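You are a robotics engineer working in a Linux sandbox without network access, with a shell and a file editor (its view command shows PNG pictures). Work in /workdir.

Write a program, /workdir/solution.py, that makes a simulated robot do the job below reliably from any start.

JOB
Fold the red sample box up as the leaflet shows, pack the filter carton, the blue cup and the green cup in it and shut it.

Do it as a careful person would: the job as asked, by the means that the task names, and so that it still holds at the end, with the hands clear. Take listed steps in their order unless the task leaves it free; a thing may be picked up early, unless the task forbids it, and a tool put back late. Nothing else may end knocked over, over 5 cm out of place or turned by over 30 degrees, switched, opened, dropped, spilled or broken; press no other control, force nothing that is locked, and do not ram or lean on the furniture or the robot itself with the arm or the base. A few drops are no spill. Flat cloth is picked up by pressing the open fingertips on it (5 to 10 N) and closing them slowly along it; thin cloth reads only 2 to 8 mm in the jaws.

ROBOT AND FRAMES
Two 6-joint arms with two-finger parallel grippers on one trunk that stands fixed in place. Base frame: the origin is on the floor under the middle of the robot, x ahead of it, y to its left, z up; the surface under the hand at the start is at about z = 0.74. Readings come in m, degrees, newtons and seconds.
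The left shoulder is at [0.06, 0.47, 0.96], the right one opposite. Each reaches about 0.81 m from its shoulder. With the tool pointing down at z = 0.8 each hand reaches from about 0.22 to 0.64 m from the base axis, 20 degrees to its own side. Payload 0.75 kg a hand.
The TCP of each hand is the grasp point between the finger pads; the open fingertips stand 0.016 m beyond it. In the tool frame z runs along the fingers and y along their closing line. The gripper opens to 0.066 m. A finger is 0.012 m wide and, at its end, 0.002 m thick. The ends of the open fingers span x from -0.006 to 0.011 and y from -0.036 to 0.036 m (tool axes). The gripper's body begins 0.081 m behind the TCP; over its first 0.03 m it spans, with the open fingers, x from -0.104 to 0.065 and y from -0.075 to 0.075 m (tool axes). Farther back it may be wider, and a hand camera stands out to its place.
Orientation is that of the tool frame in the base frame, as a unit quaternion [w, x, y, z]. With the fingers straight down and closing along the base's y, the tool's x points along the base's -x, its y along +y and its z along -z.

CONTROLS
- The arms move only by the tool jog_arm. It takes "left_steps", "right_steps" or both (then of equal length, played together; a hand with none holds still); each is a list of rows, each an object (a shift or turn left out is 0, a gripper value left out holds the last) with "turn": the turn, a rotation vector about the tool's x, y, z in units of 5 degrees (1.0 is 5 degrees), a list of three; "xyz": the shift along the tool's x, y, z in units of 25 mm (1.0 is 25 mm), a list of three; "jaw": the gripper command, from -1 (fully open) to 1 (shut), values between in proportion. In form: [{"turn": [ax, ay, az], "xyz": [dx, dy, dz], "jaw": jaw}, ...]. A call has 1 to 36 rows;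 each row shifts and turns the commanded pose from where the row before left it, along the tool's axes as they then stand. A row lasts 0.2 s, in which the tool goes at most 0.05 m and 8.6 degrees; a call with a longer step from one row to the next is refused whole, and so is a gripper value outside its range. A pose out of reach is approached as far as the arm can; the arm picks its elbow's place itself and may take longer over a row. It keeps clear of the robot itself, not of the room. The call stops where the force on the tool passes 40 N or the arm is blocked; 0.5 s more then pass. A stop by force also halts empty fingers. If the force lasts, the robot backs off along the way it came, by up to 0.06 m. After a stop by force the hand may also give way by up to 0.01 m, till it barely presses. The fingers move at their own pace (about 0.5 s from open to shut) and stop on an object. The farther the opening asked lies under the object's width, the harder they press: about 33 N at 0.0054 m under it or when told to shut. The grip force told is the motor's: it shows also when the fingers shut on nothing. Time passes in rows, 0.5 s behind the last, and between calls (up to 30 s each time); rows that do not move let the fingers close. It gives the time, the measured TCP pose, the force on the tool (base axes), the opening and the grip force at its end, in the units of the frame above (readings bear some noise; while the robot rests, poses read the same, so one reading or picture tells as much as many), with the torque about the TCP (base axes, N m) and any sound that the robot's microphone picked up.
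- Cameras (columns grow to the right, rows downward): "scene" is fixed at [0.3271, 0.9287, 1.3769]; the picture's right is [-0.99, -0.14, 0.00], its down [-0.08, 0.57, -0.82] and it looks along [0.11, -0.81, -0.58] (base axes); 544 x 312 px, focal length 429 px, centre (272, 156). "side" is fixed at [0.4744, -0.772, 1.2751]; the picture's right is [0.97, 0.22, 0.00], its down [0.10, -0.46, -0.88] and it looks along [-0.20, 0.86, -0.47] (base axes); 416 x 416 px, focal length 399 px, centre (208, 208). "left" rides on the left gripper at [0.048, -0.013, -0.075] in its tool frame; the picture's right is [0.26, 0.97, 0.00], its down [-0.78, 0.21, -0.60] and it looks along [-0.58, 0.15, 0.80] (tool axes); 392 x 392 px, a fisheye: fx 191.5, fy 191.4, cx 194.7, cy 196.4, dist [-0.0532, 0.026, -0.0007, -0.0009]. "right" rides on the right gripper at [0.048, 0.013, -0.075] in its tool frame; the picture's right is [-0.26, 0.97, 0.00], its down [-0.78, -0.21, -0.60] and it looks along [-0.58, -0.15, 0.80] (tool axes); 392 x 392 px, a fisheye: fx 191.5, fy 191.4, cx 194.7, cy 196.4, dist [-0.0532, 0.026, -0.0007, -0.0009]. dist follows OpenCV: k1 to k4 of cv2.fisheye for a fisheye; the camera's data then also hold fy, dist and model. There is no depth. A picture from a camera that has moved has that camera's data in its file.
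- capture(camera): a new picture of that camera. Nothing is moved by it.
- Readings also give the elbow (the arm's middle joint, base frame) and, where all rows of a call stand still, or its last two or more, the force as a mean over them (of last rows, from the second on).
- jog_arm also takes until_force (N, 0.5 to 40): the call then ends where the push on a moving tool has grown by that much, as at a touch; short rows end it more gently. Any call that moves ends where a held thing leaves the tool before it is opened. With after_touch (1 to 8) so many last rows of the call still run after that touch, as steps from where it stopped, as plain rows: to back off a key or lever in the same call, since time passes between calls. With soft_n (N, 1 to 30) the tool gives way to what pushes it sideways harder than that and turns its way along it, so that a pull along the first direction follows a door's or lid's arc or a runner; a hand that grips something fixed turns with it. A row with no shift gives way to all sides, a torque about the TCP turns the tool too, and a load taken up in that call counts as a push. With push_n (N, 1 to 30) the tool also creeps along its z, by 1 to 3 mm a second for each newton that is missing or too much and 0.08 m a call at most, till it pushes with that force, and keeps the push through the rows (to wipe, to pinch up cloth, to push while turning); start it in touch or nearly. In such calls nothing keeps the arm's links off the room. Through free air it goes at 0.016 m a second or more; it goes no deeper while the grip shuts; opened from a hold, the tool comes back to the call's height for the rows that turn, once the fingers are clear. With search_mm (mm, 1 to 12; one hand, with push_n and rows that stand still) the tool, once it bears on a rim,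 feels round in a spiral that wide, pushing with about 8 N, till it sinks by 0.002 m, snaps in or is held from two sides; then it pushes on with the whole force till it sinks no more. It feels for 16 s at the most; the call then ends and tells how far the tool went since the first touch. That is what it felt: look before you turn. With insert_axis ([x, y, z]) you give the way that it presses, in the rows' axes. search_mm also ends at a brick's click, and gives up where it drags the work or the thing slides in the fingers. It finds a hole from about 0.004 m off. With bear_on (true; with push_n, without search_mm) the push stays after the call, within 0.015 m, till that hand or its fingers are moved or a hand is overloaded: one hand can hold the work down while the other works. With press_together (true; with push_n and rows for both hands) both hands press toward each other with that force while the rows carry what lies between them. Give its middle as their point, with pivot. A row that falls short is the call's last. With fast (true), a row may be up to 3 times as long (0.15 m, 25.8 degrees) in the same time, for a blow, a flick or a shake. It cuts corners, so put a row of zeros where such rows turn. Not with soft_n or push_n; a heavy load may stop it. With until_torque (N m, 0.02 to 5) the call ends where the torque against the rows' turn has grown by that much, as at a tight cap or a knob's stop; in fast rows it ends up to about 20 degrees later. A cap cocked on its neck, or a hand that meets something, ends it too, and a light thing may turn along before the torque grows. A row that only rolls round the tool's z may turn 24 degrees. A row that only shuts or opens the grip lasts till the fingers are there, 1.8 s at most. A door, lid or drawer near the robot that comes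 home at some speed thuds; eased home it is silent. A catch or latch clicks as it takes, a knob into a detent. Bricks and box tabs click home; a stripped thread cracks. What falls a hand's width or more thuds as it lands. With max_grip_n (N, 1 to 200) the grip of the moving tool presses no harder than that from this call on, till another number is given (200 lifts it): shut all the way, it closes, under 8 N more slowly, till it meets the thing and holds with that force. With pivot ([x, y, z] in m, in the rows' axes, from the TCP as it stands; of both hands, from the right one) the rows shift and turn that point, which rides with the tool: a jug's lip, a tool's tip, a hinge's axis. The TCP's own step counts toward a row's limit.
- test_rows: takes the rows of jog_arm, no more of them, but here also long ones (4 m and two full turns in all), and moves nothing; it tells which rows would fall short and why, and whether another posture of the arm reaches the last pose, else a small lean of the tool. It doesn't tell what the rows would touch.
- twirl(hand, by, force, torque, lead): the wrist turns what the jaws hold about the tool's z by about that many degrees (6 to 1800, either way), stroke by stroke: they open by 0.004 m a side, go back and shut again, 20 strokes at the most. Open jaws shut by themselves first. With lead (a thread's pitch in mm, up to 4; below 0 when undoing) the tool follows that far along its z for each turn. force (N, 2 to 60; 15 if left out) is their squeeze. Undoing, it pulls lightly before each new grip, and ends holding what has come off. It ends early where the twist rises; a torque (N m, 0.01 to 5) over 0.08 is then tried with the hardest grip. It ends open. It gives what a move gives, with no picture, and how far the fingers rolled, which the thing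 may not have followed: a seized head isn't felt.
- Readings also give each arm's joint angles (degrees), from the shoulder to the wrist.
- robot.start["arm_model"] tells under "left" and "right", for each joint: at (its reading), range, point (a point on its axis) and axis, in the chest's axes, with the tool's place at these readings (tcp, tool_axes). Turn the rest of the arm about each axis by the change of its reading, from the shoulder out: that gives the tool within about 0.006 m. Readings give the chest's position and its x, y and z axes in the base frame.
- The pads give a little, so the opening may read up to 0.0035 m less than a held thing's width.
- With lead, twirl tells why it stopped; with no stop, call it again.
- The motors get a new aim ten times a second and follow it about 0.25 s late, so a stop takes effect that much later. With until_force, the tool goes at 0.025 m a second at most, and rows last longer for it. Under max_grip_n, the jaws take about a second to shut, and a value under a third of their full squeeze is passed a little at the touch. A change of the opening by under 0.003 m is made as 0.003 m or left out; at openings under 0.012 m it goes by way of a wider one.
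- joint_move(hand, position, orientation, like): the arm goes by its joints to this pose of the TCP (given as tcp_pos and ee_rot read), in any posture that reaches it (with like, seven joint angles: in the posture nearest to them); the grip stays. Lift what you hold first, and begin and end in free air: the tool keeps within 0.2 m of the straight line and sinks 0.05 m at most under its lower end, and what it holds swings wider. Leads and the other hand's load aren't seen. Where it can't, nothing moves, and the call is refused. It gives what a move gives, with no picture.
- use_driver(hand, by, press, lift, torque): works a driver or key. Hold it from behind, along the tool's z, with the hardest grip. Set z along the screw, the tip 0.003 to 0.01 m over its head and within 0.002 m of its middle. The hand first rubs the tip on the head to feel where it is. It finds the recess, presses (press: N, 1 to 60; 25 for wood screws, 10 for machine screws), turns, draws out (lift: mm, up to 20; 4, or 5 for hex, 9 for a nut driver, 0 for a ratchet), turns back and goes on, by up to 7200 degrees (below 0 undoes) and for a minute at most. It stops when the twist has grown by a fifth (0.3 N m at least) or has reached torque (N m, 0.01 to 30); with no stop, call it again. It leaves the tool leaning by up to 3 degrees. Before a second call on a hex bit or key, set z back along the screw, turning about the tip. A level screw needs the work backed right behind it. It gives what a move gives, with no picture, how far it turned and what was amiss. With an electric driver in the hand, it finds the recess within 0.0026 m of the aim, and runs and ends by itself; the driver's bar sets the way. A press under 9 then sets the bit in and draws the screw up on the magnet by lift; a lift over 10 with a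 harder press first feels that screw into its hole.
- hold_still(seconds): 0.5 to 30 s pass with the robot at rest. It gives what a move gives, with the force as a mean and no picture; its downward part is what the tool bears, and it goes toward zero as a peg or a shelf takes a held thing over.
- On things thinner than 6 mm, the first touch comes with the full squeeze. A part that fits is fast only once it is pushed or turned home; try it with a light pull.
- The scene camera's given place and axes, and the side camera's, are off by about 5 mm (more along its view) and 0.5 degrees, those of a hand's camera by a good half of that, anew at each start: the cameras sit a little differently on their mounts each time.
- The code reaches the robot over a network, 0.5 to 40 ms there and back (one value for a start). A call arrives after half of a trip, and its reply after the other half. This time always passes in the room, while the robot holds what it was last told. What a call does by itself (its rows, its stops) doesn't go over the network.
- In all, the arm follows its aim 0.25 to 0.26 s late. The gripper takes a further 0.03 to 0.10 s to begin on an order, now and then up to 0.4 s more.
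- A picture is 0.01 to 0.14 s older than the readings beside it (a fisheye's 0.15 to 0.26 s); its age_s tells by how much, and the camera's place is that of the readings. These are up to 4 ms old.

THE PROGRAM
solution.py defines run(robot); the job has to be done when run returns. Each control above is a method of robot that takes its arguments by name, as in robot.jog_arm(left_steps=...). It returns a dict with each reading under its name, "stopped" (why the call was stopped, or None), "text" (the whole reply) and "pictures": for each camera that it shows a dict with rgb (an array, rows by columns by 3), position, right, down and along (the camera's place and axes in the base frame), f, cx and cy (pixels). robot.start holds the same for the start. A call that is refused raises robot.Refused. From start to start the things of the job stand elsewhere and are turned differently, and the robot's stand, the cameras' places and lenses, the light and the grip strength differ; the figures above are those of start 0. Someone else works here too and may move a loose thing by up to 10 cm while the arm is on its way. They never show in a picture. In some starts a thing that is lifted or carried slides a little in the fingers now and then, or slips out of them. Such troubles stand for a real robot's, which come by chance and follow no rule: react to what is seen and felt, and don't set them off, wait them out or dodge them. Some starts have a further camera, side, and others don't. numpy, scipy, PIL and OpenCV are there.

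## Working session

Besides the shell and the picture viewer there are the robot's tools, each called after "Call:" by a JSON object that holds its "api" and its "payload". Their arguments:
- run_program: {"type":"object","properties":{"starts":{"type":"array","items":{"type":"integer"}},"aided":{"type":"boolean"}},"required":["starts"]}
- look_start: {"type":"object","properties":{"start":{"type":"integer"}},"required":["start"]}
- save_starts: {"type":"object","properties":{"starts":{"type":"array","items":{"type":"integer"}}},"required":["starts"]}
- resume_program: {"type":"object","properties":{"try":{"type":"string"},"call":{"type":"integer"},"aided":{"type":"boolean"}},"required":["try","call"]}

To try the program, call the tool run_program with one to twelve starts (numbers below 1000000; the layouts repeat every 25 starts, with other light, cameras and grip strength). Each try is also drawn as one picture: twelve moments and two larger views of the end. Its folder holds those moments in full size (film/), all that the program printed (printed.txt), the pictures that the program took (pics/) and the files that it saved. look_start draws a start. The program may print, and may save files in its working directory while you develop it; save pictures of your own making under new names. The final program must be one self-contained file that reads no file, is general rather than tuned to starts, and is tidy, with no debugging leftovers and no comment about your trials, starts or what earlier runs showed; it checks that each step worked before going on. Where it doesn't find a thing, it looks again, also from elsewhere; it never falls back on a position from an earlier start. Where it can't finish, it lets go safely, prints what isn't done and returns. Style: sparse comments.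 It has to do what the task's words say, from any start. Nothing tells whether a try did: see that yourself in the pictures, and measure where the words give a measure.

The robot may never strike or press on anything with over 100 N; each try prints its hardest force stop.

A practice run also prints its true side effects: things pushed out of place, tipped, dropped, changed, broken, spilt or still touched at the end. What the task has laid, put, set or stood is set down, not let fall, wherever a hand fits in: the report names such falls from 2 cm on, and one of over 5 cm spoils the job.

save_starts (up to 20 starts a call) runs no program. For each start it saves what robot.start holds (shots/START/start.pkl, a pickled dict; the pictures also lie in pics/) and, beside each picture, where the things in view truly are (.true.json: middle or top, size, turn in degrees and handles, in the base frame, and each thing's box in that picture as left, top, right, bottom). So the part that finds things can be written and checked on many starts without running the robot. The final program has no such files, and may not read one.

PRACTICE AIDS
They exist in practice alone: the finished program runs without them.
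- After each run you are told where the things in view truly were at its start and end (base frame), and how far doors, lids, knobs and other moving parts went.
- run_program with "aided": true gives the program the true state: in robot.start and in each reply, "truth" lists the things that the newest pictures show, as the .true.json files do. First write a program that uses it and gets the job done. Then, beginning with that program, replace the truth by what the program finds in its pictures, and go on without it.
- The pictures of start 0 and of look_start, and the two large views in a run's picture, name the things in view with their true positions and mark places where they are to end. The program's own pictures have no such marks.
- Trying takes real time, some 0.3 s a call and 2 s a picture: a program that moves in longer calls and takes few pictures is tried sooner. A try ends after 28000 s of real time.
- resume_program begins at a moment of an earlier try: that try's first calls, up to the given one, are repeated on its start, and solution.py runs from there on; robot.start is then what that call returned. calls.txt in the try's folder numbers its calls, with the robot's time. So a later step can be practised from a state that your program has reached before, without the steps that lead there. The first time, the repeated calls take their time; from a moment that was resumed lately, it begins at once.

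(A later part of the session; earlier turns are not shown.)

Call:
{"api": "run_program", "payload": {"starts": [38,1,33,7,43,34,10,4], "aided": true}}

```text
start 38: the program ran to its end; ended at 1545 s after 912 calls; force stops 1, the hardest at 40 N; side effects: none; picture: runs/087_start38/film.png
truly, at the start (base frame, m): red sample box middle [0.293, -0.046, 0.741], turned -93.0 degrees; filter carton middle [0.366, 0.231, 0.755], turned -150.0 degrees; red sample box inside top [0.295, -0.046, 0.743], turned -93.0 degrees; blue cup middle [0.408, -0.249, 0.756], turned -79.0 degrees; green cup middle [0.336, -0.307, 0.754], turned 94.0 degrees; red sample box right back ear middle [0.375, -0.167, 0.741], turned to 0.0 degrees (shut 90.0, open 0.0); red sample box left side middle [0.3, 0.07, 0.741], turned to 0.0 degrees (shut 90.0, open 0.0); red sample box right lid wing middle [0.462, -0.161, 0.741], turned to 0.0 degrees (shut 90.0, open 0.0); red sample box left front ear middle [0.21, 0.075, 0.741], turned to -0.0 degrees (shut 90.0, open 0.0); red sample box left back ear middle [0.388, 0.065, 0.741], turned to 0.0 degrees (shut 90.0, open 0.0); red sample box front wall middle [0.204, -0.041, 0.741], turned to -0.0 degrees (shut 90.0, open 0.0); red sample box right side middle [0.286, -0.162, 0.741], turned to 0.0 degrees (shut 90.0, open 0.0); red sample box back wall middle [0.382, -0.051, 0.741], turned to -0.0 degrees (shut 90.0, open 0.0); red sample box wall top middle [0.177, -0.039, 0.741], turned to -0.0 degrees (shut 90.0, open 0.0); red sample box inner wall middle [0.149, -0.037, 0.741], turned to -0.0 degrees (shut 90.0, open 0.0); red sample box left lid wing middle [0.474, 0.049, 0.741], turned to 0.0 degrees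 (shut 90.0, open 0.0)
truly, at the end (base frame, m): red sample box middle [0.394, -0.056, 0.741], turned -126.0 degrees; filter carton middle [0.43, -0.026, 0.758], turned 144.0 degrees; red sample box inside top [0.395, -0.057, 0.743], turned -126.0 degrees; blue cup middle [0.382, -0.052, 0.759], turned -51.0 degrees; green cup middle [0.374, -0.107, 0.757], turned 120.0 degrees; red sample box right lid wing middle [0.346, -0.129, 0.771], turned to 87.8 degrees (shut 90.0, open 0.0); red sample box right side middle [0.34, -0.13, 0.766], turned to 89.6 degrees (shut 90.0, open 0.0); red sample box right back ear middle [0.406, -0.143, 0.766], turned to 89.4 degrees (shut 90.0, open 0.0); red sample box right front ear middle [0.308, -0.071, 0.766], turned to 89.6 degrees (shut 90.0, open 0.0); red sample box lid middle [0.4, -0.06, 0.789], turned to 93.8 degrees (shut 90.0, open 0.0); red sample box back wall middle [0.447, -0.094, 0.766], turned to 87.5 degrees (shut 90.0, open 0.0); red sample box wall top middle [0.344, -0.02, 0.791], turned to 88.1 degrees (shut 90.0, open 0.0); red sample box lid flap middle [0.351, -0.025, 0.768], turned to 85.9 degrees (shut 90.0, open 0.0); red sample box inner wall middle [0.348, -0.022, 0.767], turned to 91.1 degrees (shut 90.0, open 0.0); red sample box front wall middle [0.342, -0.018, 0.766], turned to 89.4 degrees (shut 90.0, open 0.0); red sample box left front ear middle [0.381, 0.031, 0.766], turned to 89.6 degrees (shut 90.0, open 0.0)
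truly, parts that move: red sample box right back ear turns from 90 (shut) to 0 (open) degrees: 0 at the start, -17.9 to 146.2 on the way, 89.4 at the end; red sample box left side turns from 90 (shut) to 0 (open) degrees: 0 at the start, 0 to 141.8 on the way, 89.6 at the end; red sample box right lid wing turns from 90 (shut) to 0 (open) degrees: 0 at the start, -0.3 to 144.4 on the way, 87.8 at the end; red sample box left front ear turns from 90 (shut) to 0 (open) degrees: -0 at the start, -15.3 to 146.4 on the way, 89.6 at the end; red sample box left back ear turns from 90 (shut) to 0 (open) degrees: 0 at the start, -15.2 to 144.4 on the way, 89.4 at the end; red sample box front wall turns from 90 (shut) to 0 (open) degrees: -0 at the start, -0 to 91.8 on the way, 89.4 at the end; red sample box right side turns from 90 (shut) to 0 (open) degrees: 0 at the start, 0 to 142.6 on the way, 89.6 at the end; red sample box back wall turns from 90 (shut) to 0 (open) degrees: -0 at the start, -1.7 to 90.5 on the way, 87.5 at the end

start 1: the program ran to its end; ended at 1551 s after 911 calls; force stops 1, the hardest at 40 N; side effects: none; picture: runs/087_start1/film.png
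truly, at the start (base frame, m): red sample box middle [0.368, -0.151, 0.741], turned -58.0 degrees; filter carton middle [0.369, 0.102, 0.755], turned -177.0 degrees; red sample box inside top [0.369, -0.15, 0.743], turned -58.0 degrees; blue cup middle [0.602, -0.297, 0.756], turned -9.0 degrees; green cup middle [0.466, -0.361, 0.754], turned -52.0 degrees; red sample box left side middle [0.307, -0.052, 0.741], turned to 0.0 degrees (shut 90.0, open 0.0); red sample box left back ear middle [0.382, -0.006, 0.741], turned to 0.0 degrees (shut 90.0, open 0.0); red sample box left front ear middle [0.23, -0.099, 0.741], turned to -0.0 degrees (shut 90.0, open 0.0); red sample box right front ear middle [0.352, -0.297, 0.741], turned to -0.0 degrees (shut 90.0, open 0.0); red sample box right side middle [0.429, -0.25, 0.741], turned to 0.0 degrees (shut 90.0, open 0.0); red sample box left lid wing middle [0.462, 0.03, 0.741], turned to 0.0 degrees (shut 90.0, open 0.0); red sample box back wall middle [0.443, -0.104, 0.741], turned to -0.0 degrees (shut 90.0, open 0.0); red sample box front wall middle [0.292, -0.198, 0.741], turned to -0.0 degrees (shut 90.0, open 0.0); red sample box wall top middle [0.268, -0.212, 0.741], turned to -0.0 degrees (shut 90.0, open 0.0); red sample box right back ear middle [0.504, -0.204, 0.741], turned to 0.0 degrees (shut 90.0, open 0.0); red sample box inner wall middle [0.245, -0.227, 0.741], turned to -0.0 degrees (shut 90.0, open 0.0)
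truly, at the end (base frame, m): red sample box middle [0.4, -0.054, 0.741], turned -122.0 degrees; filter carton middle [0.433, -0.019, 0.758], turned 148.0 degrees; red sample box inside top [0.401, -0.055, 0.743], turned -122.0 degrees; blue cup middle [0.39, -0.048, 0.759], turned 73.0 degrees; green cup middle [0.379, -0.107, 0.757], turned -4.0 degrees; red sample box right lid wing middle [0.357, -0.131, 0.774], turned to 87.7 degrees (shut 90.0, open 0.0); red sample box right side middle [0.352, -0.132, 0.766], turned to 89.2 degrees (shut 90.0, open 0.0); red sample box right back ear middle [0.418, -0.141, 0.766], turned to 89.4 degrees (shut 90.0, open 0.0); red sample box right front ear middle [0.315, -0.075, 0.766], turned to 89.6 degrees (shut 90.0, open 0.0); red sample box lid middle [0.406, -0.058, 0.792], turned to 91.3 degrees (shut 90.0, open 0.0); red sample box back wall middle [0.455, -0.088, 0.766], turned to 87.3 degrees (shut 90.0, open 0.0); red sample box wall top middle [0.348, -0.022, 0.791], turned to 86.2 degrees (shut 90.0, open 0.0); red sample box lid flap middle [0.355, -0.026, 0.773], turned to 88.1 degrees (shut 90.0, open 0.0); red sample box left front ear middle [0.381, 0.031, 0.766], turned to 89.6 degrees (shut 90.0, open 0.0); red sample box inner wall middle [0.351, -0.024, 0.767], turned to 92.9 degrees (shut 90.0, open 0.0); red sample box front wall middle [0.345, -0.02, 0.766], turned to 89.4 degrees (shut 90.0, open 0.0)
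truly, parts that move: red sample box left side turns from 90 (shut) to 0 (open) degrees: 0 at the start, -0.1 to 141.8 on the way, 89.2 at the end; red sample box left back ear turns from 90 (shut) to 0 (open) degrees: 0 at the start, -15 to 142.3 on the way, 89.4 at the end; red sample box left front ear turns from 90 (shut) to 0 (open) degrees: -0 at the start, -15 to 145.5 on the way, 89.6 at the end; red sample box right front ear turns from 90 (shut) to 0 (open) degrees: -0 at the start, -14.1 to 145.6 on the way, 89.6 at the end; red sample box right side turns from 90 (shut) to 0 (open) degrees: 0 at the start, 0 to 141.3 on the way, 89.2 at the end; red sample box left lid wing turns from 90 (shut) to 0 (open) degrees: 0 at the start, 0 to 144.6 on the way, 87.7 at the end; red sample box back wall turns from 90 (shut) to 0 (open) degrees: -0 at the start, -0.8 to 90.5 on the way, 87.3 at the end; red sample box front wall turns from 90 (shut) to 0 (open) degrees: -0 at the start, -0.1 to 91.6 on the way, 89.4 at the end

start 33: the program ran to its end; ended at 977 s after 540 calls; force stops 0; side effects: none; picture: runs/087_start33/film.png
truly, at the start (base frame, m): red sample box middle [0.328, -0.089, 0.741], turned -95.0 degrees; filter carton middle [0.333, 0.151, 0.755], turned -65.0 degrees; red sample box inside top [0.329, -0.089, 0.743], turned -95.0 degrees; blue cup middle [0.324, -0.28, 0.756], turned 107.0 degrees; green cup middle [0.378, -0.363, 0.754], turned -174.0 degrees; red sample box left side middle [0.337, 0.027, 0.741], turned to 0.0 degrees (shut 90.0, open 0.0); red sample box left back ear middle [0.425, 0.02, 0.741], turned to 0.0 degrees (shut 90.0, open 0.0); red sample box left front ear middle [0.247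, 0.034, 0.741], turned to -0.0 degrees (shut 90.0, open 0.0); red sample box back wall middle [0.416, -0.096, 0.741], turned to -0.0 degrees (shut 90.0, open 0.0); red sample box front wall middle [0.239, -0.082, 0.741], turned to -0.0 degrees (shut 90.0, open 0.0); red sample box left lid wing middle [0.511, 0.002, 0.741], turned to 0.0 degrees (shut 90.0, open 0.0); red sample box wall top middle [0.211, -0.079, 0.741], turned to -0.0 degrees (shut 90.0, open 0.0); red sample box lid middle [0.5, -0.102, 0.741], turned to -0.0 degrees (shut 90.0, open 0.0); red sample box inner wall middle [0.184, -0.077, 0.741], turned to -0.0 degrees (shut 90.0, open 0.0); red sample box right side middle [0.319, -0.204, 0.741], turned to 0.0 degrees (shut 90.0, open 0.0); red sample box right back ear middle [0.407, -0.211, 0.741], turned to 0.0 degrees (shut 90.0, open 0.0)
truly, at the end (base frame, m): red sample box middle [0.321, -0.092, 0.742], turned -95.0 degrees; filter carton middle [0.335, 0.302, 0.755], turned 0.0 degrees; red sample box inside top [0.323, -0.092, 0.743], turned -95.0 degrees; blue cup middle [0.407, -0.51, 0.756], turned 68.0 degrees; green cup middle [0.321, -0.489, 0.754], turned 169.0 degrees; red sample box right side middle [0.312, -0.193, 0.764], turned to 66.8 degrees (shut 90.0, open 0.0); red sample box right front ear middle [0.222, -0.185, 0.764], turned to -0.2 degrees (shut 90.0, open 0.0); red sample box right back ear middle [0.4, -0.201, 0.764], turned to -1.4 degrees (shut 90.0, open 0.0); red sample box right lid wing middle [0.486, -0.212, 0.742], turned to 1.0 degrees (shut 90.0, open 0.0); red sample box front wall middle [0.232, -0.085, 0.742], turned to 0.2 degrees (shut 90.0, open 0.0); red sample box wall top middle [0.205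, -0.082, 0.742], turned to -0.1 degrees (shut 90.0, open 0.0); red sample box back wall middle [0.409, -0.1, 0.742], turned to -0.1 degrees (shut 90.0, open 0.0); red sample box inner wall middle [0.177, -0.08, 0.742], turned to -0.0 degrees (shut 90.0, open 0.0); red sample box left front ear middle [0.264, -0.022, 0.77], turned to 87.0 degrees (shut 90.0, open 0.0); red sample box left back ear middle [0.389, -0.031, 0.769], turned to 85.8 degrees (shut 90.0, open 0.0); red sample box lid middle [0.492, -0.107, 0.742], turned to 0.1 degrees (shut 90.0, open 0.0)
truly, parts that move: red sample box left side turns from 90 (shut) to 0 (open) degrees: 0 at the start, 0 to 138.6 on the way, 82.7 at the end; red sample box left back ear turns from 90 (shut) to 0 (open) degrees: 0 at the start, -8.3 to 144.4 on the way, 85.8 at the end; red sample box left front ear turns from 90 (shut) to 0 (open) degrees: -0 at the start, -8.4 to 146.2 on the way, 87 at the end; red sample box back wall turns from 90 (shut) to 0 (open) degrees: -0 at the start, -0.4 to 1 on the way, -0.1 at the end; red sample box front wall turns from 90 (shut) to 0 (open) degrees: -0 at the start, -0 to 0.5 on the way, 0.2 at the end; red sample box left lid wing turns from 90 (shut) to 0 (open) degrees: 0 at the start, 0 to 0.2 on the way, 0.2 at the end; red sample box wall top turns from 90 (shut) to 0 (open) degrees: -0 at the start, -0.1 to -0 on the way, -0.1 at the end; red sample box lid turns from 90 (shut) to 0 (open) degrees: -0 at the start, -0.2 to 0.5 on the way, 0.1 at the end

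start 7: the program ran to its end; ended at 1056 s after 592 calls; force stops 1, the hardest at 40 N; side effects: none; picture: runs/087_start7/film.png
truly, at the start (base frame, m): red sample box middle [0.358, -0.106, 0.741], turned -98.0 degrees; filter carton middle [0.352, 0.176, 0.755], turned -148.0 degrees; red sample box inside top [0.359, -0.106, 0.743], turned -98.0 degrees; blue cup middle [0.311, -0.347, 0.756], turned -165.0 degrees; green cup middle [0.459, -0.377, 0.754], turned 50.0 degrees; red sample box left side middle [0.375, 0.009, 0.741], turned to 0.0 degrees (shut 90.0, open 0.0); red sample box left front ear middle [0.286, 0.022, 0.741], turned to -0.0 degrees (shut 90.0, open 0.0); red sample box left back ear middle [0.462, -0.004, 0.741], turned to 0.0 degrees (shut 90.0, open 0.0); red sample box front wall middle [0.27, -0.093, 0.741], turned to -0.0 degrees (shut 90.0, open 0.0); red sample box wall top middle [0.242, -0.089, 0.741], turned to -0.0 degrees (shut 90.0, open 0.0); red sample box back wall middle [0.445, -0.119, 0.741], turned to -0.0 degrees (shut 90.0, open 0.0); red sample box inner wall middle [0.215, -0.085, 0.741], turned to -0.0 degrees (shut 90.0, open 0.0); red sample box left lid wing middle [0.546, -0.028, 0.741], turned to 0.0 degrees (shut 90.0, open 0.0); red sample box lid middle [0.528, -0.132, 0.741], turned to -0.0 degrees (shut 90.0, open 0.0); red sample box right side middle [0.34, -0.221, 0.741], turned to 0.0 degrees (shut 90.0, open 0.0); red sample box right front ear middle [0.251, -0.208, 0.741], turned to -0.0 degrees (shut 90.0, open 0.0)
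truly, at the end (base frame, m): red sample box middle [0.328, -0.096, 0.742], turned -95.0 degrees; filter carton middle [0.345, 0.296, 0.755], turned 180.0 degrees; red sample box inside top [0.33, -0.096, 0.743], turned -95.0 degrees; blue cup middle [0.409, -0.513, 0.756], turned 169.0 degrees; green cup middle [0.319, -0.493, 0.754], turned 37.0 degrees; red sample box right side middle [0.319, -0.196, 0.764], turned to 67.9 degrees (shut 90.0, open 0.0); red sample box right front ear middle [0.229, -0.19, 0.763], turned to -4.7 degrees (shut 90.0, open 0.0); red sample box right back ear middle [0.406, -0.207, 0.763], turned to -6.1 degrees (shut 90.0, open 0.0); red sample box right lid wing middle [0.493, -0.217, 0.742], turned to 0.5 degrees (shut 90.0, open 0.0); red sample box front wall middle [0.24, -0.088, 0.742], turned to 0.1 degrees (shut 90.0, open 0.0); red sample box wall top middle [0.212, -0.086, 0.742], turned to -0.1 degrees (shut 90.0, open 0.0); red sample box back wall middle [0.416, -0.104, 0.742], turned to -0.1 degrees (shut 90.0, open 0.0); red sample box inner wall middle [0.185, -0.083, 0.742], turned to -0.0 degrees (shut 90.0, open 0.0); box leaflet middle [0.616, 0.305, 0.873], turned -101.0 degrees; red sample box left front ear middle [0.272, -0.025, 0.77], turned to 86.5 degrees (shut 90.0, open 0.0); red sample box left back ear middle [0.397, -0.034, 0.769], turned to 85.8 degrees (shut 90.0, open 0.0)
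truly, parts that move: red sample box left side turns from 90 (shut) to 0 (open) degrees: 0 at the start, 0 to 138.1 on the way, 82.4 at the end; red sample box left front ear turns from 90 (shut) to 0 (open) degrees: -0 at the start, -7.3 to 145.7 on the way, 86.5 at the end; red sample box left back ear turns from 90 (shut) to 0 (open) degrees: 0 at the start, -7.3 to 144.8 on the way, 85.8 at the end; red sample box front wall turns from 90 (shut) to 0 (open) degrees: -0 at the start, -0 to 0.6 on the way, 0.1 at the end; red sample box wall top turns from 90 (shut) to 0 (open) degrees: -0 at the start, -0.1 to -0 on the way, -0.1 at the end; red sample box back wall turns from 90 (shut) to 0 (open) degrees: -0 at the start, -0.3 to 0.2 on the way, -0.1 at the end; red sample box inner wall turns from 90 (shut) to 0 (open) degrees: -0 at the start, -0 to -0 on the way, -0 at the end; red sample box left lid wing turns from 90 (shut) to 0 (open) degrees: 0 at the start, 0 to 0.2 on the way, 0.2 at the end

start 43: the program ran to its end; ended at 1464 s after 835 calls; force stops 2, the hardest at 40 N; side effects: none; picture: runs/087_start43/film.png
truly, at the start (base frame, m): red sample box middle [0.366, -0.175, 0.741], turned -93.0 degrees; filter carton middle [0.568, 0.049, 0.755], turned 95.0 degrees; red sample box inside top [0.368, -0.175, 0.743], turned -93.0 degrees; blue cup middle [0.299, -0.4, 0.756], turned 51.0 degrees; green cup middle [0.56, -0.389, 0.754], turned -72.0 degrees; red sample box left front ear middle [0.282, -0.055, 0.741], turned to -0.0 degrees (shut 90.0, open 0.0); red sample box left side middle [0.372, -0.059, 0.741], turned to 0.0 degrees (shut 90.0, open 0.0); red sample box right back ear middle [0.448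, -0.295, 0.741], turned to 0.0 degrees (shut 90.0, open 0.0); red sample box right side middle [0.36, -0.291, 0.741], turned to 0.0 degrees (shut 90.0, open 0.0); red sample box front wall middle [0.277, -0.171, 0.741], turned to -0.0 degrees (shut 90.0, open 0.0); red sample box wall top middle [0.25, -0.17, 0.741], turned to -0.0 degrees (shut 90.0, open 0.0); red sample box inner wall middle [0.222, -0.168, 0.741], turned to -0.0 degrees (shut 90.0, open 0.0); red sample box left back ear middle [0.46, -0.064, 0.741], turned to 0.0 degrees (shut 90.0, open 0.0); red sample box right lid wing middle [0.536, -0.289, 0.741], turned to 0.0 degrees (shut 90.0, open 0.0); red sample box right front ear middle [0.27, -0.287, 0.741], turned to -0.0 degrees (shut 90.0, open 0.0); red sample box back wall middle [0.455, -0.18, 0.741], turned to -0.0 degrees (shut 90.0, open 0.0)
truly, at the end (base frame, m): red sample box middle [0.392, -0.053, 0.741], turned -127.0 degrees; filter carton middle [0.429, -0.024, 0.758], turned -37.0 degrees; red sample box inside top [0.394, -0.054, 0.743], turned -127.0 degrees; blue cup middle [0.382, -0.049, 0.759], turned 93.0 degrees; green cup middle [0.372, -0.103, 0.757], turned -9.0 degrees; red sample box right lid wing middle [0.343, -0.126, 0.773], turned to 87.8 degrees (shut 90.0, open 0.0); red sample box right side middle [0.337, -0.126, 0.766], turned to 89.6 degrees (shut 90.0, open 0.0); red sample box right back ear middle [0.403, -0.141, 0.766], turned to 89.4 degrees (shut 90.0, open 0.0); red sample box right front ear middle [0.306, -0.066, 0.766], turned to 89.6 degrees (shut 90.0, open 0.0); red sample box lid middle [0.398, -0.057, 0.791], turned to 92.3 degrees (shut 90.0, open 0.0); red sample box back wall middle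 [0.445, -0.092, 0.766], turned to 87.4 degrees (shut 90.0, open 0.0); red sample box wall top middle [0.344, -0.016, 0.791], turned to 88.2 degrees (shut 90.0, open 0.0); red sample box lid flap middle [0.35, -0.021, 0.771], turned to 87.3 degrees (shut 90.0, open 0.0); red sample box inner wall middle [0.347, -0.019, 0.767], turned to 90.9 degrees (shut 90.0, open 0.0); red sample box left front ear middle [0.381, 0.034, 0.766], turned to 89.6 degrees (shut 90.0, open 0.0); red sample box front wall middle [0.341, -0.014, 0.766], turned to 89.4 degrees (shut 90.0, open 0.0)
truly, parts that move: red sample box left front ear turns from 90 (shut) to 0 (open) degrees: -0 at the start, -12.3 to 147.1 on the way, 89.6 at the end; red sample box left side turns from 90 (shut) to 0 (open) degrees: 0 at the start, -0.1 to 140.5 on the way, 89.6 at the end; red sample box right back ear turns from 90 (shut) to 0 (open) degrees: 0 at the start, -14.6 to 145.8 on the way, 89.4 at the end; red sample box right side turns from 90 (shut) to 0 (open) degrees: 0 at the start, -0.1 to 141.6 on the way, 89.6 at the end; red sample box front wall turns from 90 (shut) to 0 (open) degrees: -0 at the start, -0.3 to 91.6 on the way, 89.4 at the end; red sample box wall top turns from 90 (shut) to 0 (open) degrees: -0 at the start, -0.1 to 97.5 on the way, 88.2 at the end; red sample box inner wall turns from 90 (shut) to 0 (open) degrees: -0 at the start, -0.1 to 110.2 on the way, 90.9 at the end; red sample box left back ear turns from 90 (shut) to 0 (open) degrees: 0 at the start, -12.3 to 144.3 on the way, 89.4 at the end

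start 34: the program ran to its end; ended at 1646 s after 956 calls; force stops 3, the hardest at 40 N; side effects: none; picture: runs/087_start34/film.png
truly, at the start (base frame, m): red sample box middle [0.351, -0.117, 0.741], turned -85.0 degrees; filter carton middle [0.356, 0.235, 0.755], turned 58.0 degrees; red sample box inside top [0.353, -0.117, 0.743], turned -85.0 degrees; blue cup middle [0.556, -0.301, 0.756], turned -119.0 degrees; green cup middle [0.346, -0.327, 0.754], turned -68.0 degrees; red sample box right side middle [0.361, -0.233, 0.741], turned to 0.0 degrees (shut 90.0, open 0.0); red sample box right back ear middle [0.449, -0.225, 0.741], turned to 0.0 degrees (shut 90.0, open 0.0); red sample box left front ear middle [0.252, -0.009, 0.741], turned to -0.0 degrees (shut 90.0, open 0.0); red sample box right front ear middle [0.272, -0.241, 0.741], turned to -0.0 degrees (shut 90.0, open 0.0); red sample box left side middle [0.341, -0.001, 0.741], turned to 0.0 degrees (shut 90.0, open 0.0); red sample box right lid wing middle [0.535, -0.207, 0.741], turned to 0.0 degrees (shut 90.0, open 0.0); red sample box left back ear middle [0.429, 0.006, 0.741], turned to 0.0 degrees (shut 90.0, open 0.0); red sample box back wall middle [0.44, -0.109, 0.741], turned to -0.0 degrees (shut 90.0, open 0.0); red sample box front wall middle [0.263, -0.125, 0.741], turned to -0.0 degrees (shut 90.0, open 0.0); red sample box wall top middle [0.235, -0.127, 0.741], turned to -0.0 degrees (shut 90.0, open 0.0); red sample box inner wall middle [0.208, -0.13, 0.741], turned to -0.0 degrees (shut 90.0, open 0.0)
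truly, at the end (base frame, m): red sample box middle [0.401, -0.059, 0.741], turned -120.0 degrees; filter carton middle [0.435, -0.026, 0.758], turned -30.0 degrees; red sample box inside top [0.402, -0.059, 0.743], turned -120.0 degrees; blue cup middle [0.389, -0.059, 0.759], turned -70.0 degrees; green cup middle [0.382, -0.114, 0.757], turned -32.0 degrees; red sample box right lid wing middle [0.36, -0.136, 0.772], turned to 87.8 degrees (shut 90.0, open 0.0); red sample box right side middle [0.354, -0.138, 0.766], turned to 89.5 degrees (shut 90.0, open 0.0); red sample box right back ear middle [0.421, -0.145, 0.766], turned to 89.4 degrees (shut 90.0, open 0.0); red sample box right front ear middle [0.317, -0.082, 0.766], turned to 89.6 degrees (shut 90.0, open 0.0); red sample box lid middle [0.407, -0.062, 0.79], turned to 92.7 degrees (shut 90.0, open 0.0); red sample box wall top middle [0.348, -0.028, 0.791], turned to 88.2 degrees (shut 90.0, open 0.0); red sample box back wall middle [0.457, -0.092, 0.766], turned to 87.4 degrees (shut 90.0, open 0.0); red sample box lid flap middle [0.355, -0.032, 0.77], turned to 86.9 degrees (shut 90.0, open 0.0); red sample box inner wall middle [0.351, -0.03, 0.767], turned to 91.0 degrees (shut 90.0, open 0.0); red sample box front wall middle [0.345, -0.026, 0.766], turned to 89.4 degrees (shut 90.0, open 0.0); red sample box left front ear middle [0.38, 0.026, 0.766], turned to 89.6 degrees (shut 90.0, open 0.0)
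truly, parts that move: red sample box right side turns from 90 (shut) to 0 (open) degrees: 0 at the start, 0 to 143.7 on the way, 89.5 at the end; red sample box right back ear turns from 90 (shut) to 0 (open) degrees: 0 at the start, -21.1 to 145.6 on the way, 89.4 at the end; red sample box left front ear turns from 90 (shut) to 0 (open) degrees: -0 at the start, -17.1 to 146.6 on the way, 89.6 at the end; red sample box right front ear turns from 90 (shut) to 0 (open) degrees: -0 at the start, -21.1 to 145.6 on the way, 89.6 at the end; red sample box left side turns from 90 (shut) to 0 (open) degrees: 0 at the start, -0.1 to 142.3 on the way, 89.5 at the end; red sample box right lid wing turns from 90 (shut) to 0 (open) degrees: 0 at the start, 0 to 143.6 on the way, 87.8 at the end; red sample box left back ear turns from 90 (shut) to 0 (open) degrees: 0 at the start, -17.1 to 144.9 on the way, 89.4 at the end; red sample box back wall turns from 90 (shut) to 0 (open) degrees: -0 at the start, -1.8 to 90.5 on the way, 87.4 at the end

start 10: the program ran to its end; ended at 667 s after 395 calls; force stops 0; side effects: none; picture: runs/087_start10/film.png
truly, at the start (base frame, m): red sample box middle [0.333, -0.099, 0.741], turned -103.0 degrees; filter carton middle [0.437, 0.104, 0.755], turned -87.0 degrees; red sample box inside top [0.335, -0.099, 0.743], turned -103.0 degrees; blue cup middle [0.299, -0.312, 0.756], turned -31.0 degrees; green cup middle [0.478, -0.443, 0.754], turned -33.0 degrees; red sample box left front ear middle [0.272, 0.035, 0.741], turned to -0.0 degrees (shut 90.0, open 0.0); red sample box front wall middle [0.246, -0.079, 0.741], turned to -0.0 degrees (shut 90.0, open 0.0); red sample box left side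 middle [0.359, 0.014, 0.741], turned to 0.0 degrees (shut 90.0, open 0.0); red sample box wall top middle [0.219, -0.072, 0.741], turned to -0.0 degrees (shut 90.0, open 0.0); red sample box inner wall middle [0.193, -0.066, 0.741], turned to -0.0 degrees (shut 90.0, open 0.0); red sample box left back ear middle [0.445, -0.006, 0.741], turned to 0.0 degrees (shut 90.0, open 0.0); red sample box back wall middle [0.419, -0.119, 0.741], turned to -0.0 degrees (shut 90.0, open 0.0); red sample box right front ear middle [0.219, -0.191, 0.741], turned to -0.0 degrees (shut 90.0, open 0.0); red sample box right side middle [0.306, -0.212, 0.741], turned to 0.0 degrees (shut 90.0, open 0.0); red sample box left lid wing middle [0.527, -0.037, 0.741], turned to 0.0 degrees (shut 90.0, open 0.0); red sample box right back ear middle [0.392, -0.232, 0.741], turned to 0.0 degrees (shut 90.0, open 0.0)
truly, at the end (base frame, m): red sample box middle [0.312, -0.104, 0.742], turned -100.0 degrees; filter carton middle [0.344, 0.296, 0.755], turned -1.0 degrees; red sample box inside top [0.314, -0.104, 0.743], turned -100.0 degrees; blue cup middle [0.404, -0.513, 0.756], turned -64.0 degrees; green cup middle [0.317, -0.493, 0.754], turned -38.0 degrees; red sample box right side middle [0.295, -0.203, 0.764], turned to 67.2 degrees (shut 90.0, open 0.0); red sample box right back ear middle [0.381, -0.219, 0.764], turned to -1.4 degrees (shut 90.0, open 0.0); red sample box right front ear middle [0.206, -0.188, 0.764], turned to -1.1 degrees (shut 90.0, open 0.0); red sample box back wall middle [0.4, -0.12, 0.742], turned to -0.0 degrees (shut 90.0, open 0.0); red sample box front wall middle [0.225, -0.088, 0.742], turned to 0.1 degrees (shut 90.0, open 0.0); red sample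 box right lid wing middle [0.466, -0.238, 0.742], turned to 0.4 degrees (shut 90.0, open 0.0); red sample box wall top middle [0.197, -0.084, 0.742], turned to -0.1 degrees (shut 90.0, open 0.0); red sample box inner wall middle [0.17, -0.079, 0.742], turned to -0.0 degrees (shut 90.0, open 0.0); red sample box lid middle [0.482, -0.134, 0.742], turned to 0.0 degrees (shut 90.0, open 0.0); red sample box left side middle [0.329, -0.009, 0.766], turned to 79.6 degrees (shut 90.0, open 0.0); red sample box left back ear middle [0.416, -0.025, 0.766], turned to -0.5 degrees (shut 90.0, open 0.0)
truly, parts that move: red sample box left front ear turns from 90 (shut) to 0 (open) degrees: -0 at the start, -7.7 to 0.3 on the way, -0.7 at the end; red sample box front wall turns from 90 (shut) to 0 (open) degrees: -0 at the start, -0 to 0.4 on the way, 0.1 at the end; red sample box left side turns from 90 (shut) to 0 (open) degrees: 0 at the start, 0 to 138.3 on the way, 79.6 at the end; red sample box wall top turns from 90 (shut) to 0 (open) degrees: -0 at the start, -0.1 to -0 on the way, -0.1 at the end; red sample box inner wall turns from 90 (shut) to 0 (open) degrees: -0 at the start, -0 to -0 on the way, -0 at the end; red sample box left back ear turns from 90 (shut) to 0 (open) degrees: 0 at the start, -7.6 to 0.3 on the way, -0.5 at the end; red sample box back wall turns from 90 (shut) to 0 (open) degrees: -0 at the start, -0.2 to 2.6 on the way, -0 at the end; red sample box right front ear turns from 90 (shut) to 0 (open) degrees: -0 at the start, -13.6 to 0.2 on the way, -1.1 at the end

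start 4: the program ran to its end; ended at 1805 s after 1068 calls; force stops 1, the hardest at 40 N; side effects: none; picture: runs/087_start4/film.png
truly, at the start (base frame, m): red sample box middle [0.345, -0.085, 0.741], turned -77.0 degrees; filter carton middle [0.541, 0.202, 0.755], turned -64.0 degrees; red sample box inside top [0.347, -0.084, 0.743], turned -77.0 degrees; blue cup middle [0.375, -0.293, 0.756], turned 169.0 degrees; green cup middle [0.551, -0.228, 0.754], turned 117.0 degrees; red sample box left side middle [0.318, 0.029, 0.741], turned to 0.0 degrees (shut 90.0, open 0.0); red sample box left front ear middle [0.231, 0.008, 0.741], turned to -0.0 degrees (shut 90.0, open 0.0); red sample box left back ear middle [0.404, 0.049, 0.741], turned to 0.0 degrees (shut 90.0, open 0.0); red sample box right side middle [0.372, -0.198, 0.741], turned to 0.0 degrees (shut 90.0, open 0.0); red sample box front wall middle [0.259, -0.105, 0.741], turned to -0.0 degrees (shut 90.0, open 0.0); red sample box right front ear middle [0.284, -0.218, 0.741], turned to -0.0 degrees (shut 90.0, open 0.0); red sample box right back ear middle [0.457, -0.177, 0.741], turned to 0.0 degrees (shut 90.0, open 0.0); red sample box wall top middle [0.231, -0.111, 0.741], turned to -0.0 degrees (shut 90.0, open 0.0); red sample box back wall middle [0.431, -0.064, 0.741], turned to -0.0 degrees (shut 90.0, open 0.0); red sample box inner wall middle [0.205, -0.118, 0.741], turned to -0.0 degrees (shut 90.0, open 0.0); red sample box left lid wing middle [0.491, 0.058, 0.741], turned to 0.0 degrees (shut 90.0, open 0.0)
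truly, at the end (base frame, m): red sample box right lid wing middle [0.36, -0.136, 0.775], turned to 87.7 degrees (shut 90.0, open 0.0); red sample box right side middle [0.355, -0.137, 0.766], turned to 89.3 degrees (shut 90.0, open 0.0); red sample box lid middle [0.406, -0.061, 0.793], turned to 90.6 degrees (shut 90.0, open 0.0); red sample box wall top middle [0.346, -0.027, 0.791], turned to 87.8 degrees (shut 90.0, open 0.0); red sample box back wall middle [0.457, -0.089, 0.766], turned to 87.2 degrees (shut 90.0, open 0.0); red sample box lid flap middle [0.353, -0.032, 0.775], turned to 88.7 degrees (shut 90.0, open 0.0); red sample box inner wall middle [0.349, -0.029, 0.767], turned to 91.3 degrees (shut 90.0, open 0.0); red sample box front wall middle [0.343, -0.026, 0.766], turned to 89.4 degrees (shut 90.0, open 0.0); red sample box left side middle [0.444, 0.023, 0.766], turned to 89.3 degrees (shut 90.0, open 0.0); red sample box left lid wing middle [0.445, 0.018, 0.775], turned to 87.7 degrees (shut 90.0, open 0.0)
truly, parts that move: red sample box left side turns from 90 (shut) to 0 (open) degrees: 0 at the start, -0.1 to 141.6 on the way, 89.3 at the end; red sample box left front ear turns from 90 (shut) to 0 (open) degrees: -0 at the start, -14.6 to 146.5 on the way, 89.6 at the end; red sample box left back ear turns from 90 (shut) to 0 (open) degrees: 0 at the start, -14.6 to 143 on the way, 89.6 at the end; red sample box right side turns from 90 (shut) to 0 (open) degrees: 0 at the start, -0.1 to 140.9 on the way, 89.3 at the end; red sample box front wall turns from 90 (shut) to 0 (open) degrees: -0 at the start, -0.3 to 91.4 on the way, 89.4 at the end; red sample box right front ear turns from 90 (shut) to 0 (open) degrees: -0 at the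 start, -13.2 to 145.3 on the way, 89.6 at the end; red sample box right back ear turns from 90 (shut) to 0 (open) degrees: 0 at the start, -13.2 to 146.3 on the way, 89.4 at the end; red sample box wall top turns from 90 (shut) to 0 (open) degrees: -0 at the start, -0.1 to 97.5 on the way, 87.8 at the end
```

```bash
cd /workdir && ./Q 087; W=190 ./S 087_start10 5 | head -50
```

```text
== 087_start1 END 911 1551.0 real 1159
  S4 TROUBLE the side slipped off the fingertip
  S10 TROUBLE stopped in row 2 (left hand): the force on the tool passed its limit at 40 N (the readings are f
 | 2 2 26 50 | 41  70/2/2 91/22/13 91/36/13 91/54/13 91/57/9 52/57/9 68/57/9 81/33/2 86/38/3 86/51/8 88/65/11 84/85/13 84/93/14 84/88/29 87/91/35 88/97/42 88/97/51 88/97/56 88/97/60 pinched:90/70/110 CLICK eased:90/82/97 done:89/86/93 
== 087_start10 END 395 666.8 real 523
  S6 TROUBLE the box has moved
  S6 SHORT 338 ['hold_side', 'clamp', 'move'] [('right', 'row 2: joint 6 at its end (1 is at the shoulder); sh
  S6 TROUBLE a hand does not reach
  S6 SHORT 373 ['hold_side', 'clamp', 'move'] [('right', 'row 1: joint 6 at its end (1 is at the shoulder); sh
  S6 TROUBLE a hand does not reach
  S6 SHORT 379 ['ensure', 'let_go', 'move'] [('right', 'row 2: joint 6 at its end (1 is at the shoulder); shor
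  S6 TROUBLE a hand does not reach
  S6 SHORT 385 ['ensure', 'let_go', 'move'] [('right', 'row 2: joint 6 at its end (1 is at the shoulder); shor
 | 25 57 | 41  
== 087_start33 END 540 976.7 real 925
  S8 SHORT 387 ['hold_side', 'clamp', 'move'] [('right', 'row 4: joint 6 at its end (1 is at the shoulder); sh
  S8 TROUBLE a hand does not reach
  S8 SHORT 417 ['hold_side', 'clamp', 'travel'] [('right', 'row 18: joint 6 at its end (1 is at the shoulder);
  S8 TROUBLE a hand does not reach
  S8 SHORT 447 ['hold_side', 'clamp', 'travel'] [('right', 'row 18: joint 6 at its end (1 is at the shoulder);
  S8 TROUBLE a hand does not reach
  S8 SHORT 477 ['hold_side', 'clamp', 'travel'] [('right', 'row 18: joint 6 at its end (1 is at the shoulder);
  S8 TROUBLE a hand does not reach
 | 25 51 | 41  
== 087_start34 END 956 1645.6 real 1231
  S6 TROUBLE stopped in row 4 (right hand): the force on the tool passed its limit at 40 N (the readings are f
  S6 TROUBLE stopped in row 4 (right hand): the force on the tool passed its limit at 40 N (the readings are f
  S10 TROUBLE stopped in row 2 (left hand): the force on the tool passed its limit at 40 N (the readings are f
  S15 TROUBLE the jaws missed the filter carton
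  S21 TIGHT right -3.1
 | 26 51 | 40  70/2/2 90/8/6 90/22/13 90/39/13 90/56/12 90/58/9 90/58/9 67/31/9 80/34/2 85/40/4 85/51/7 89/63/10 83/85/10 83/93/14 83/88/27 85/84/41 88/97/42 88/97/46 88/98/56 88/98/61 pinched:90/73/98 CLICK eased:90/89/90 done:90/89/90 
== 087_start38 END 912 1545.1 real 1173
  S6 TROUBLE the box has moved
  S10 TROUBLE stopped in row 2 (left hand): the force on the tool passed its limit at 40 N (the readings are f
 | 25 48 | 24 45  70/2/2 91/8/6 92/19/13 92/34/13 92/54/13 92/57/9 92/57/8 92/57/8 65/57/8 78/34/2 87/38/3 87/52/8 89/61/11 87/79/12 87/93/12 86/93/20 86/90/32 88/97/39 88/97/48 88/97/54 88/97/60 pinched:90/70/110 CLICK eased:90/87/92 done:90/89/90 
== 087_start4 END 1068 1805.3 real 1427
  S6 TROUBLE the box has moved
  S6 SHORT 368 ['hold_side', 'clamp', 'move'] [('right', 'row 3: joint 6 at its end (1 is at the shoulder); sh
  S6 TROUBLE a hand does not reach
  S6 SHORT 405 ['hold_side', 'clamp', 'settle'] [('right', 'row 1: joint 6 at its end (1 is at the shoulder); 
  S6 TROUBLE a hand does not reach
  S6 SHORT 442 ['hold_side', 'clamp', 'settle'] [('right', 'row 1: joint 6 at its end (1 is at the shoulder); 
  S6 TROUBLE a hand does not reach
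  S10 TROUBLE stopped in row 2 (left hand): the force on the tool passed its limit at 40 N (the readings are f
 | 26 51 | 40  70/2/2 91/8/6 91/19/13 91/34/13 91/54/13 91/57/10 91/58/8 91/58/8 68/58/8 81/34/2 86/40/4 86/51/7 89/62/10 85/80/12 85/93/12 85/92/22 86/90/33 88/97/38 88/98/48 88/98/56 89/98/61 pinched:90/71/109 CLICK eased:90/89/90 done:90/89/90 
== 087_start43 END 835 1464.4 real 1101
  S5 TROUBLE stopped in row 1 (right hand): the force on the tool passed its limit at 40 N (the readings are f
  S10 TROUBLE stopped in row 2 (left hand): the force on the tool passed its limit at 40 N (the readings are f
  S21 TIGHT right -2.3
 | 25 49 | 0! 40  68/2/1 91/9/7 92/20/13 92/37/13 92/54/12 91/56/10 91/56/10 67/56/10 79/32/2 87/37/3 87/49/8 90/60/10 88/78/12 86/94/12 86/92/22 88/97/29 88/97/41 88/97/47 88/97/53 88/97/59 pinched:90/70/110 CLICK eased:90/89/90 done:90/89/90 
== 087_start7 END 592 1055.7 real 986
  S5 TROUBLE stopped in row 1 (right hand): the force on the tool passed its limit at 40 N (the readings are f
  S8 SHORT 415 ['hold_side', 'clamp', 'move'] [('right', 'row 1: joint 6 at its end (1 is at the shoulder); sh
  S8 TROUBLE a hand does not reach
  S8 SHORT 451 ['hold_side', 'clamp', 'move'] [('right', 'row 2: joint 6 at its end (1 is at the shoulder); sh
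  S8 TROUBLE a hand does not reach
  S8 SHORT 487 ['hold_side', 'clamp', 'move'] [('right', 'row 2: joint 6 at its end (1 is at the shoulder); sh
  S8 TROUBLE a hand does not reach
  S8 SHORT 523 ['hold_side', 'clamp', 'move'] [('right', 'row 2: joint 6 at its end (1 is at the shoulder); sh
 | 25 36 | 0! 40  
STEP 5 fold the right side
choice right [0,-1] 29
[340] look prise d=2 err [1,-1.7,-0]
[346] pressed r err [-0.4,-0.5,1.2] F [-2,-0,29] w 56.3  box [-1,2,0]
[352] spanned r err [-0.1,-2.1,1.4] F [-2,-5,30] w 50.3  box [-1,-3,0]
[353] prising r err [-0.1,-2,1.4] F [-8,-9,28] w 50.3 sR=1 box [-1,-3,0]
[353] prising r err [0,-1.9,1.1] F [-6,-9,24] w 50.1 sR=2 box [-1,-3,0]
[354] prising r err [0,-2.1,1.1] F [-8,-8,26] w 50.1 sR=4 box [-1,-3,0]
[355] prising r err [-0,-1.9,0.9] F [-7,-8,25] w 49.9 sR=7 box [-1,-3,0]
[355] prising r err [0.1,-1.8,0.9] F [-6,-8,25] w 49.8 sR=12 box [-1,-3,0]
[357] prising r err [0.1,-3,0] F [-1,-1,23] w 47.4 sR=17 box [-1,-2,0]
[358] prising r err [-0.3,-3.6,-0.5] F [-3,-6,18] w 46.0 sR=25 box [-1,-2,0]
[359] prising r err [-0.3,-4,-0.9] F [-4,-6,16] w 45.1 sR=41 box [-1,-2,0]
[371] look prise d=3 err [0.5,-1.8,-0] sR=18(20)
[371] prised sR=20 box [-0,2,0]
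choice left [(0,45,3.0),-25,35,0] 4.1
[384] look press d=1 err [0.9,-0.6,-0.2]
[396] look fold_side d=2 err [0.3,-1.4,-0] sR=19(20)
[406] over r err [0.8,-1.2,1.1] F [-5,-9,10] w 39.8 feR=-9 sR=140 beR=-9
[424] look fold_side d=1 err [-0.2,-1.6,-0] sR=85(84)
[424] done feR=-0 sR=84 beR=-0 box [0,2,0]
MARK 6 262
```

```bash
cd /workdir && W=190 ./S 087_start10 6 | head -40; W=190 ./S 087_start33 8 | head -20
```

```text
STEP 6 fold the back ears
[438] look clamp d=1 err [0.3,-1.2,-0.1] sR=85(84)
[444] clamped r err [0.6,0.2,0.7] F [-4,-4,3] w 1.9 
[450] look slide d=1 err [1.3,-1.2,0.5]
choice left [105,-1] 5.7
choice right [(130,-75,3.0),-75,45,0] 4.6
[461] look press d=1 err [0.2,-1.7,0.7]
[476] look clamp d=16 err [0.6,-2.8,0.2] sL=77(80) beL=0(-1) sR=88(56)
TROUBLE the box has moved
[480] backed l err [-1.6,0.2,-2.9] F [12,-14,-4] w 42.0 sL=80 sR=56 beR=-6 box [-0,3,-0]
[487] parked l err [-3.3,1.3,-2.9] F [-2,1,-5] w 66.0  box [-0,3,-0]
[490] backed r err [-12.1,-5.6,-18.6] F [6,2,-10] w 24.0 feR=-3 sR=60 beR=-1 box [-9,-6,-5]
[495] parked r err [-2.5,-3.2,-7.3] F [3,3,-3] w 66.0  box [-9,-6,-5]
[496] look inspect d=15 err [0.5,-1.4,0.3] sL=75(80) beL=2(-1) sR=88(60)
[527] look inspect d=0 err [0.5,-1.1,0.2] sL=79(80) beL=-0(-0) sR=88(62)
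[555] look clamp d=3 err [2.1,-3.5,0.1] sR=71(67)
[560] look clamp d=1 err [1.9,-2,0.2] sR=62(67)
SHORT 338 ['hold_side','clamp','move'] [('right','row 2: joint 6 at its end (1 is at the shoulder); short by 0.005 m and 4.0 degrees)')] 7
TROUBLE a hand does not reach
[566] backed l err [-1.4,0.8,7.4] F [2,-0,-8] w 66.0 feR=-1 sR=67 box [-2,2,-0]
[567] parked l err [0.2,0.7,3.8] F [-1,-1,1] w 66.0  box [-2,2,-0]
[570] backed r err [-0.7,-3.3,1.3] F [0,1,-8] w 42.0  box [-2,2,-0]
[576] parked r err [-0.5,-1.6,1.8] F [-3,-3,1] w 66.0  box [-2,2,-0]
[578] look inspect d=3 err [0.4,0.3,0.1] sL=78(80) beL=1(-0)
[609] look inspect d=0 err [0.6,0.1,0.1] sL=79(80) beL=-1(-0)
[642] look clamp d=0 err [0.6,-0,0.2] sR=67(67)
SHORT 373 ['hold_side','clamp','move'] [('right','row 1: joint 6 at its end (1 is at the shoulder); short by 0.003 m and 1.0 degrees)')] 7
TROUBLE a hand does not reach
[648] backed l err [-1.1,2.2,8.3] F [1,-0,-6] w 66.0 
[649] parked l err [1.3,1.2,5.1] F [2,-2,2] w 66.0 
SHORT 379 ['ensure','let_go','move'] [('right','row 2: joint 6 at its end (1 is at the shoulder); short by 0.009 m and 1.0 degrees)')] 7
TROUBLE a hand does not reach
[655] backed l err [-2.4,-0.1,6.4] F [1,-1,-6] w 66.0 
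[656] parked l err [-1.3,0.2,3.5] F [-2,-1,-2] w 66.0 
SHORT 385 ['ensure','let_go','move'] [('right','row 2: joint 6 at its end (1 is at the shoulder); short by 0.008 m and 0.0 degrees)')] 8
TROUBLE a hand does not reach
[662] backed l err [-0.4,1.4,6.9] F [1,-1,-7] w 66.0 
[664] parked l err [0.9,1,3.6] F [1,-0,-1] w 66.0 
SHORT 391 ['ensure','let_go','move'] [('right','row 2: joint 6 at its end (1 is at the shoulder); short by 0.009 m and 1.0 degrees)')] 8
TROUBLE a hand does not reach
STEP 8 fold the back ears
[577] look clamp d=2 err [0.2,-2.9,-0.4] sR=69(67)
[582] look clamp d=1 err [0.2,-1.6,-0.4] sR=68(67)
SHORT 387 ['hold_side','clamp','move'] [('right','row 4: joint 6 at its end (1 is at the shoulder); short by 0.008 m and 1.0 degrees)')] 7
TROUBLE a hand does not reach
[588] backed l err [-2.6,-1.4,4.2] F [-0,-1,-6] w 65.6  box [-0,2,0]
[590] parked l err [-1.7,-2,0.8] F [-4,2,-0] w 65.6  box [-0,2,0]
[593] backed r err [1.4,2.7,1.8] F [-0,1,-8] w 42.0  box [-0,2,0]
[599] parked r err [-2,-1.1,-1.5] F [-5,-2,-2] w 66.0  box [-0,2,0]
[600] look inspect d=1 err [-0.1,-0.9,-0.3] sR=65(67) beR=-0(-1)
[635] look inspect d=1 err [0.5,-0.7,-0.4] sR=66(67) beR=-1(-1)
SHORT 417 ['hold_side','clamp','travel'] [('right','row 18: joint 6 at its end (1 is at the shoulder); short by 0.006 m and 3.0 degrees)')] 18
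TROUBLE a hand does not reach
[668] backed l err [-0.8,-0.5,8.2] F [-1,-0,-8] w 65.6 
[670] parked l err [2.1,-0.7,5.8] F [4,-1,4] w 65.6 
[673] backed r err [3.2,4.6,5.2] F [0,2,-8] w 42.0 
[678] parked r err [1.7,0.1,3.8] F [2,-0,2] w 66.0 
[679] look inspect d=1 err [-0.1,-1,-0.4] sR=65(67) beR=-1(-1)
[714] look inspect d=1 err [0.5,-0.7,-0.4] sR=66(67) beR=-1(-1)
SHORT 447 ['hold_side','clamp','travel'] [('right','row 18: joint 6 at its end (1 is at the shoulder); short by 0.006 m and 3.0 degrees)')] 18
```

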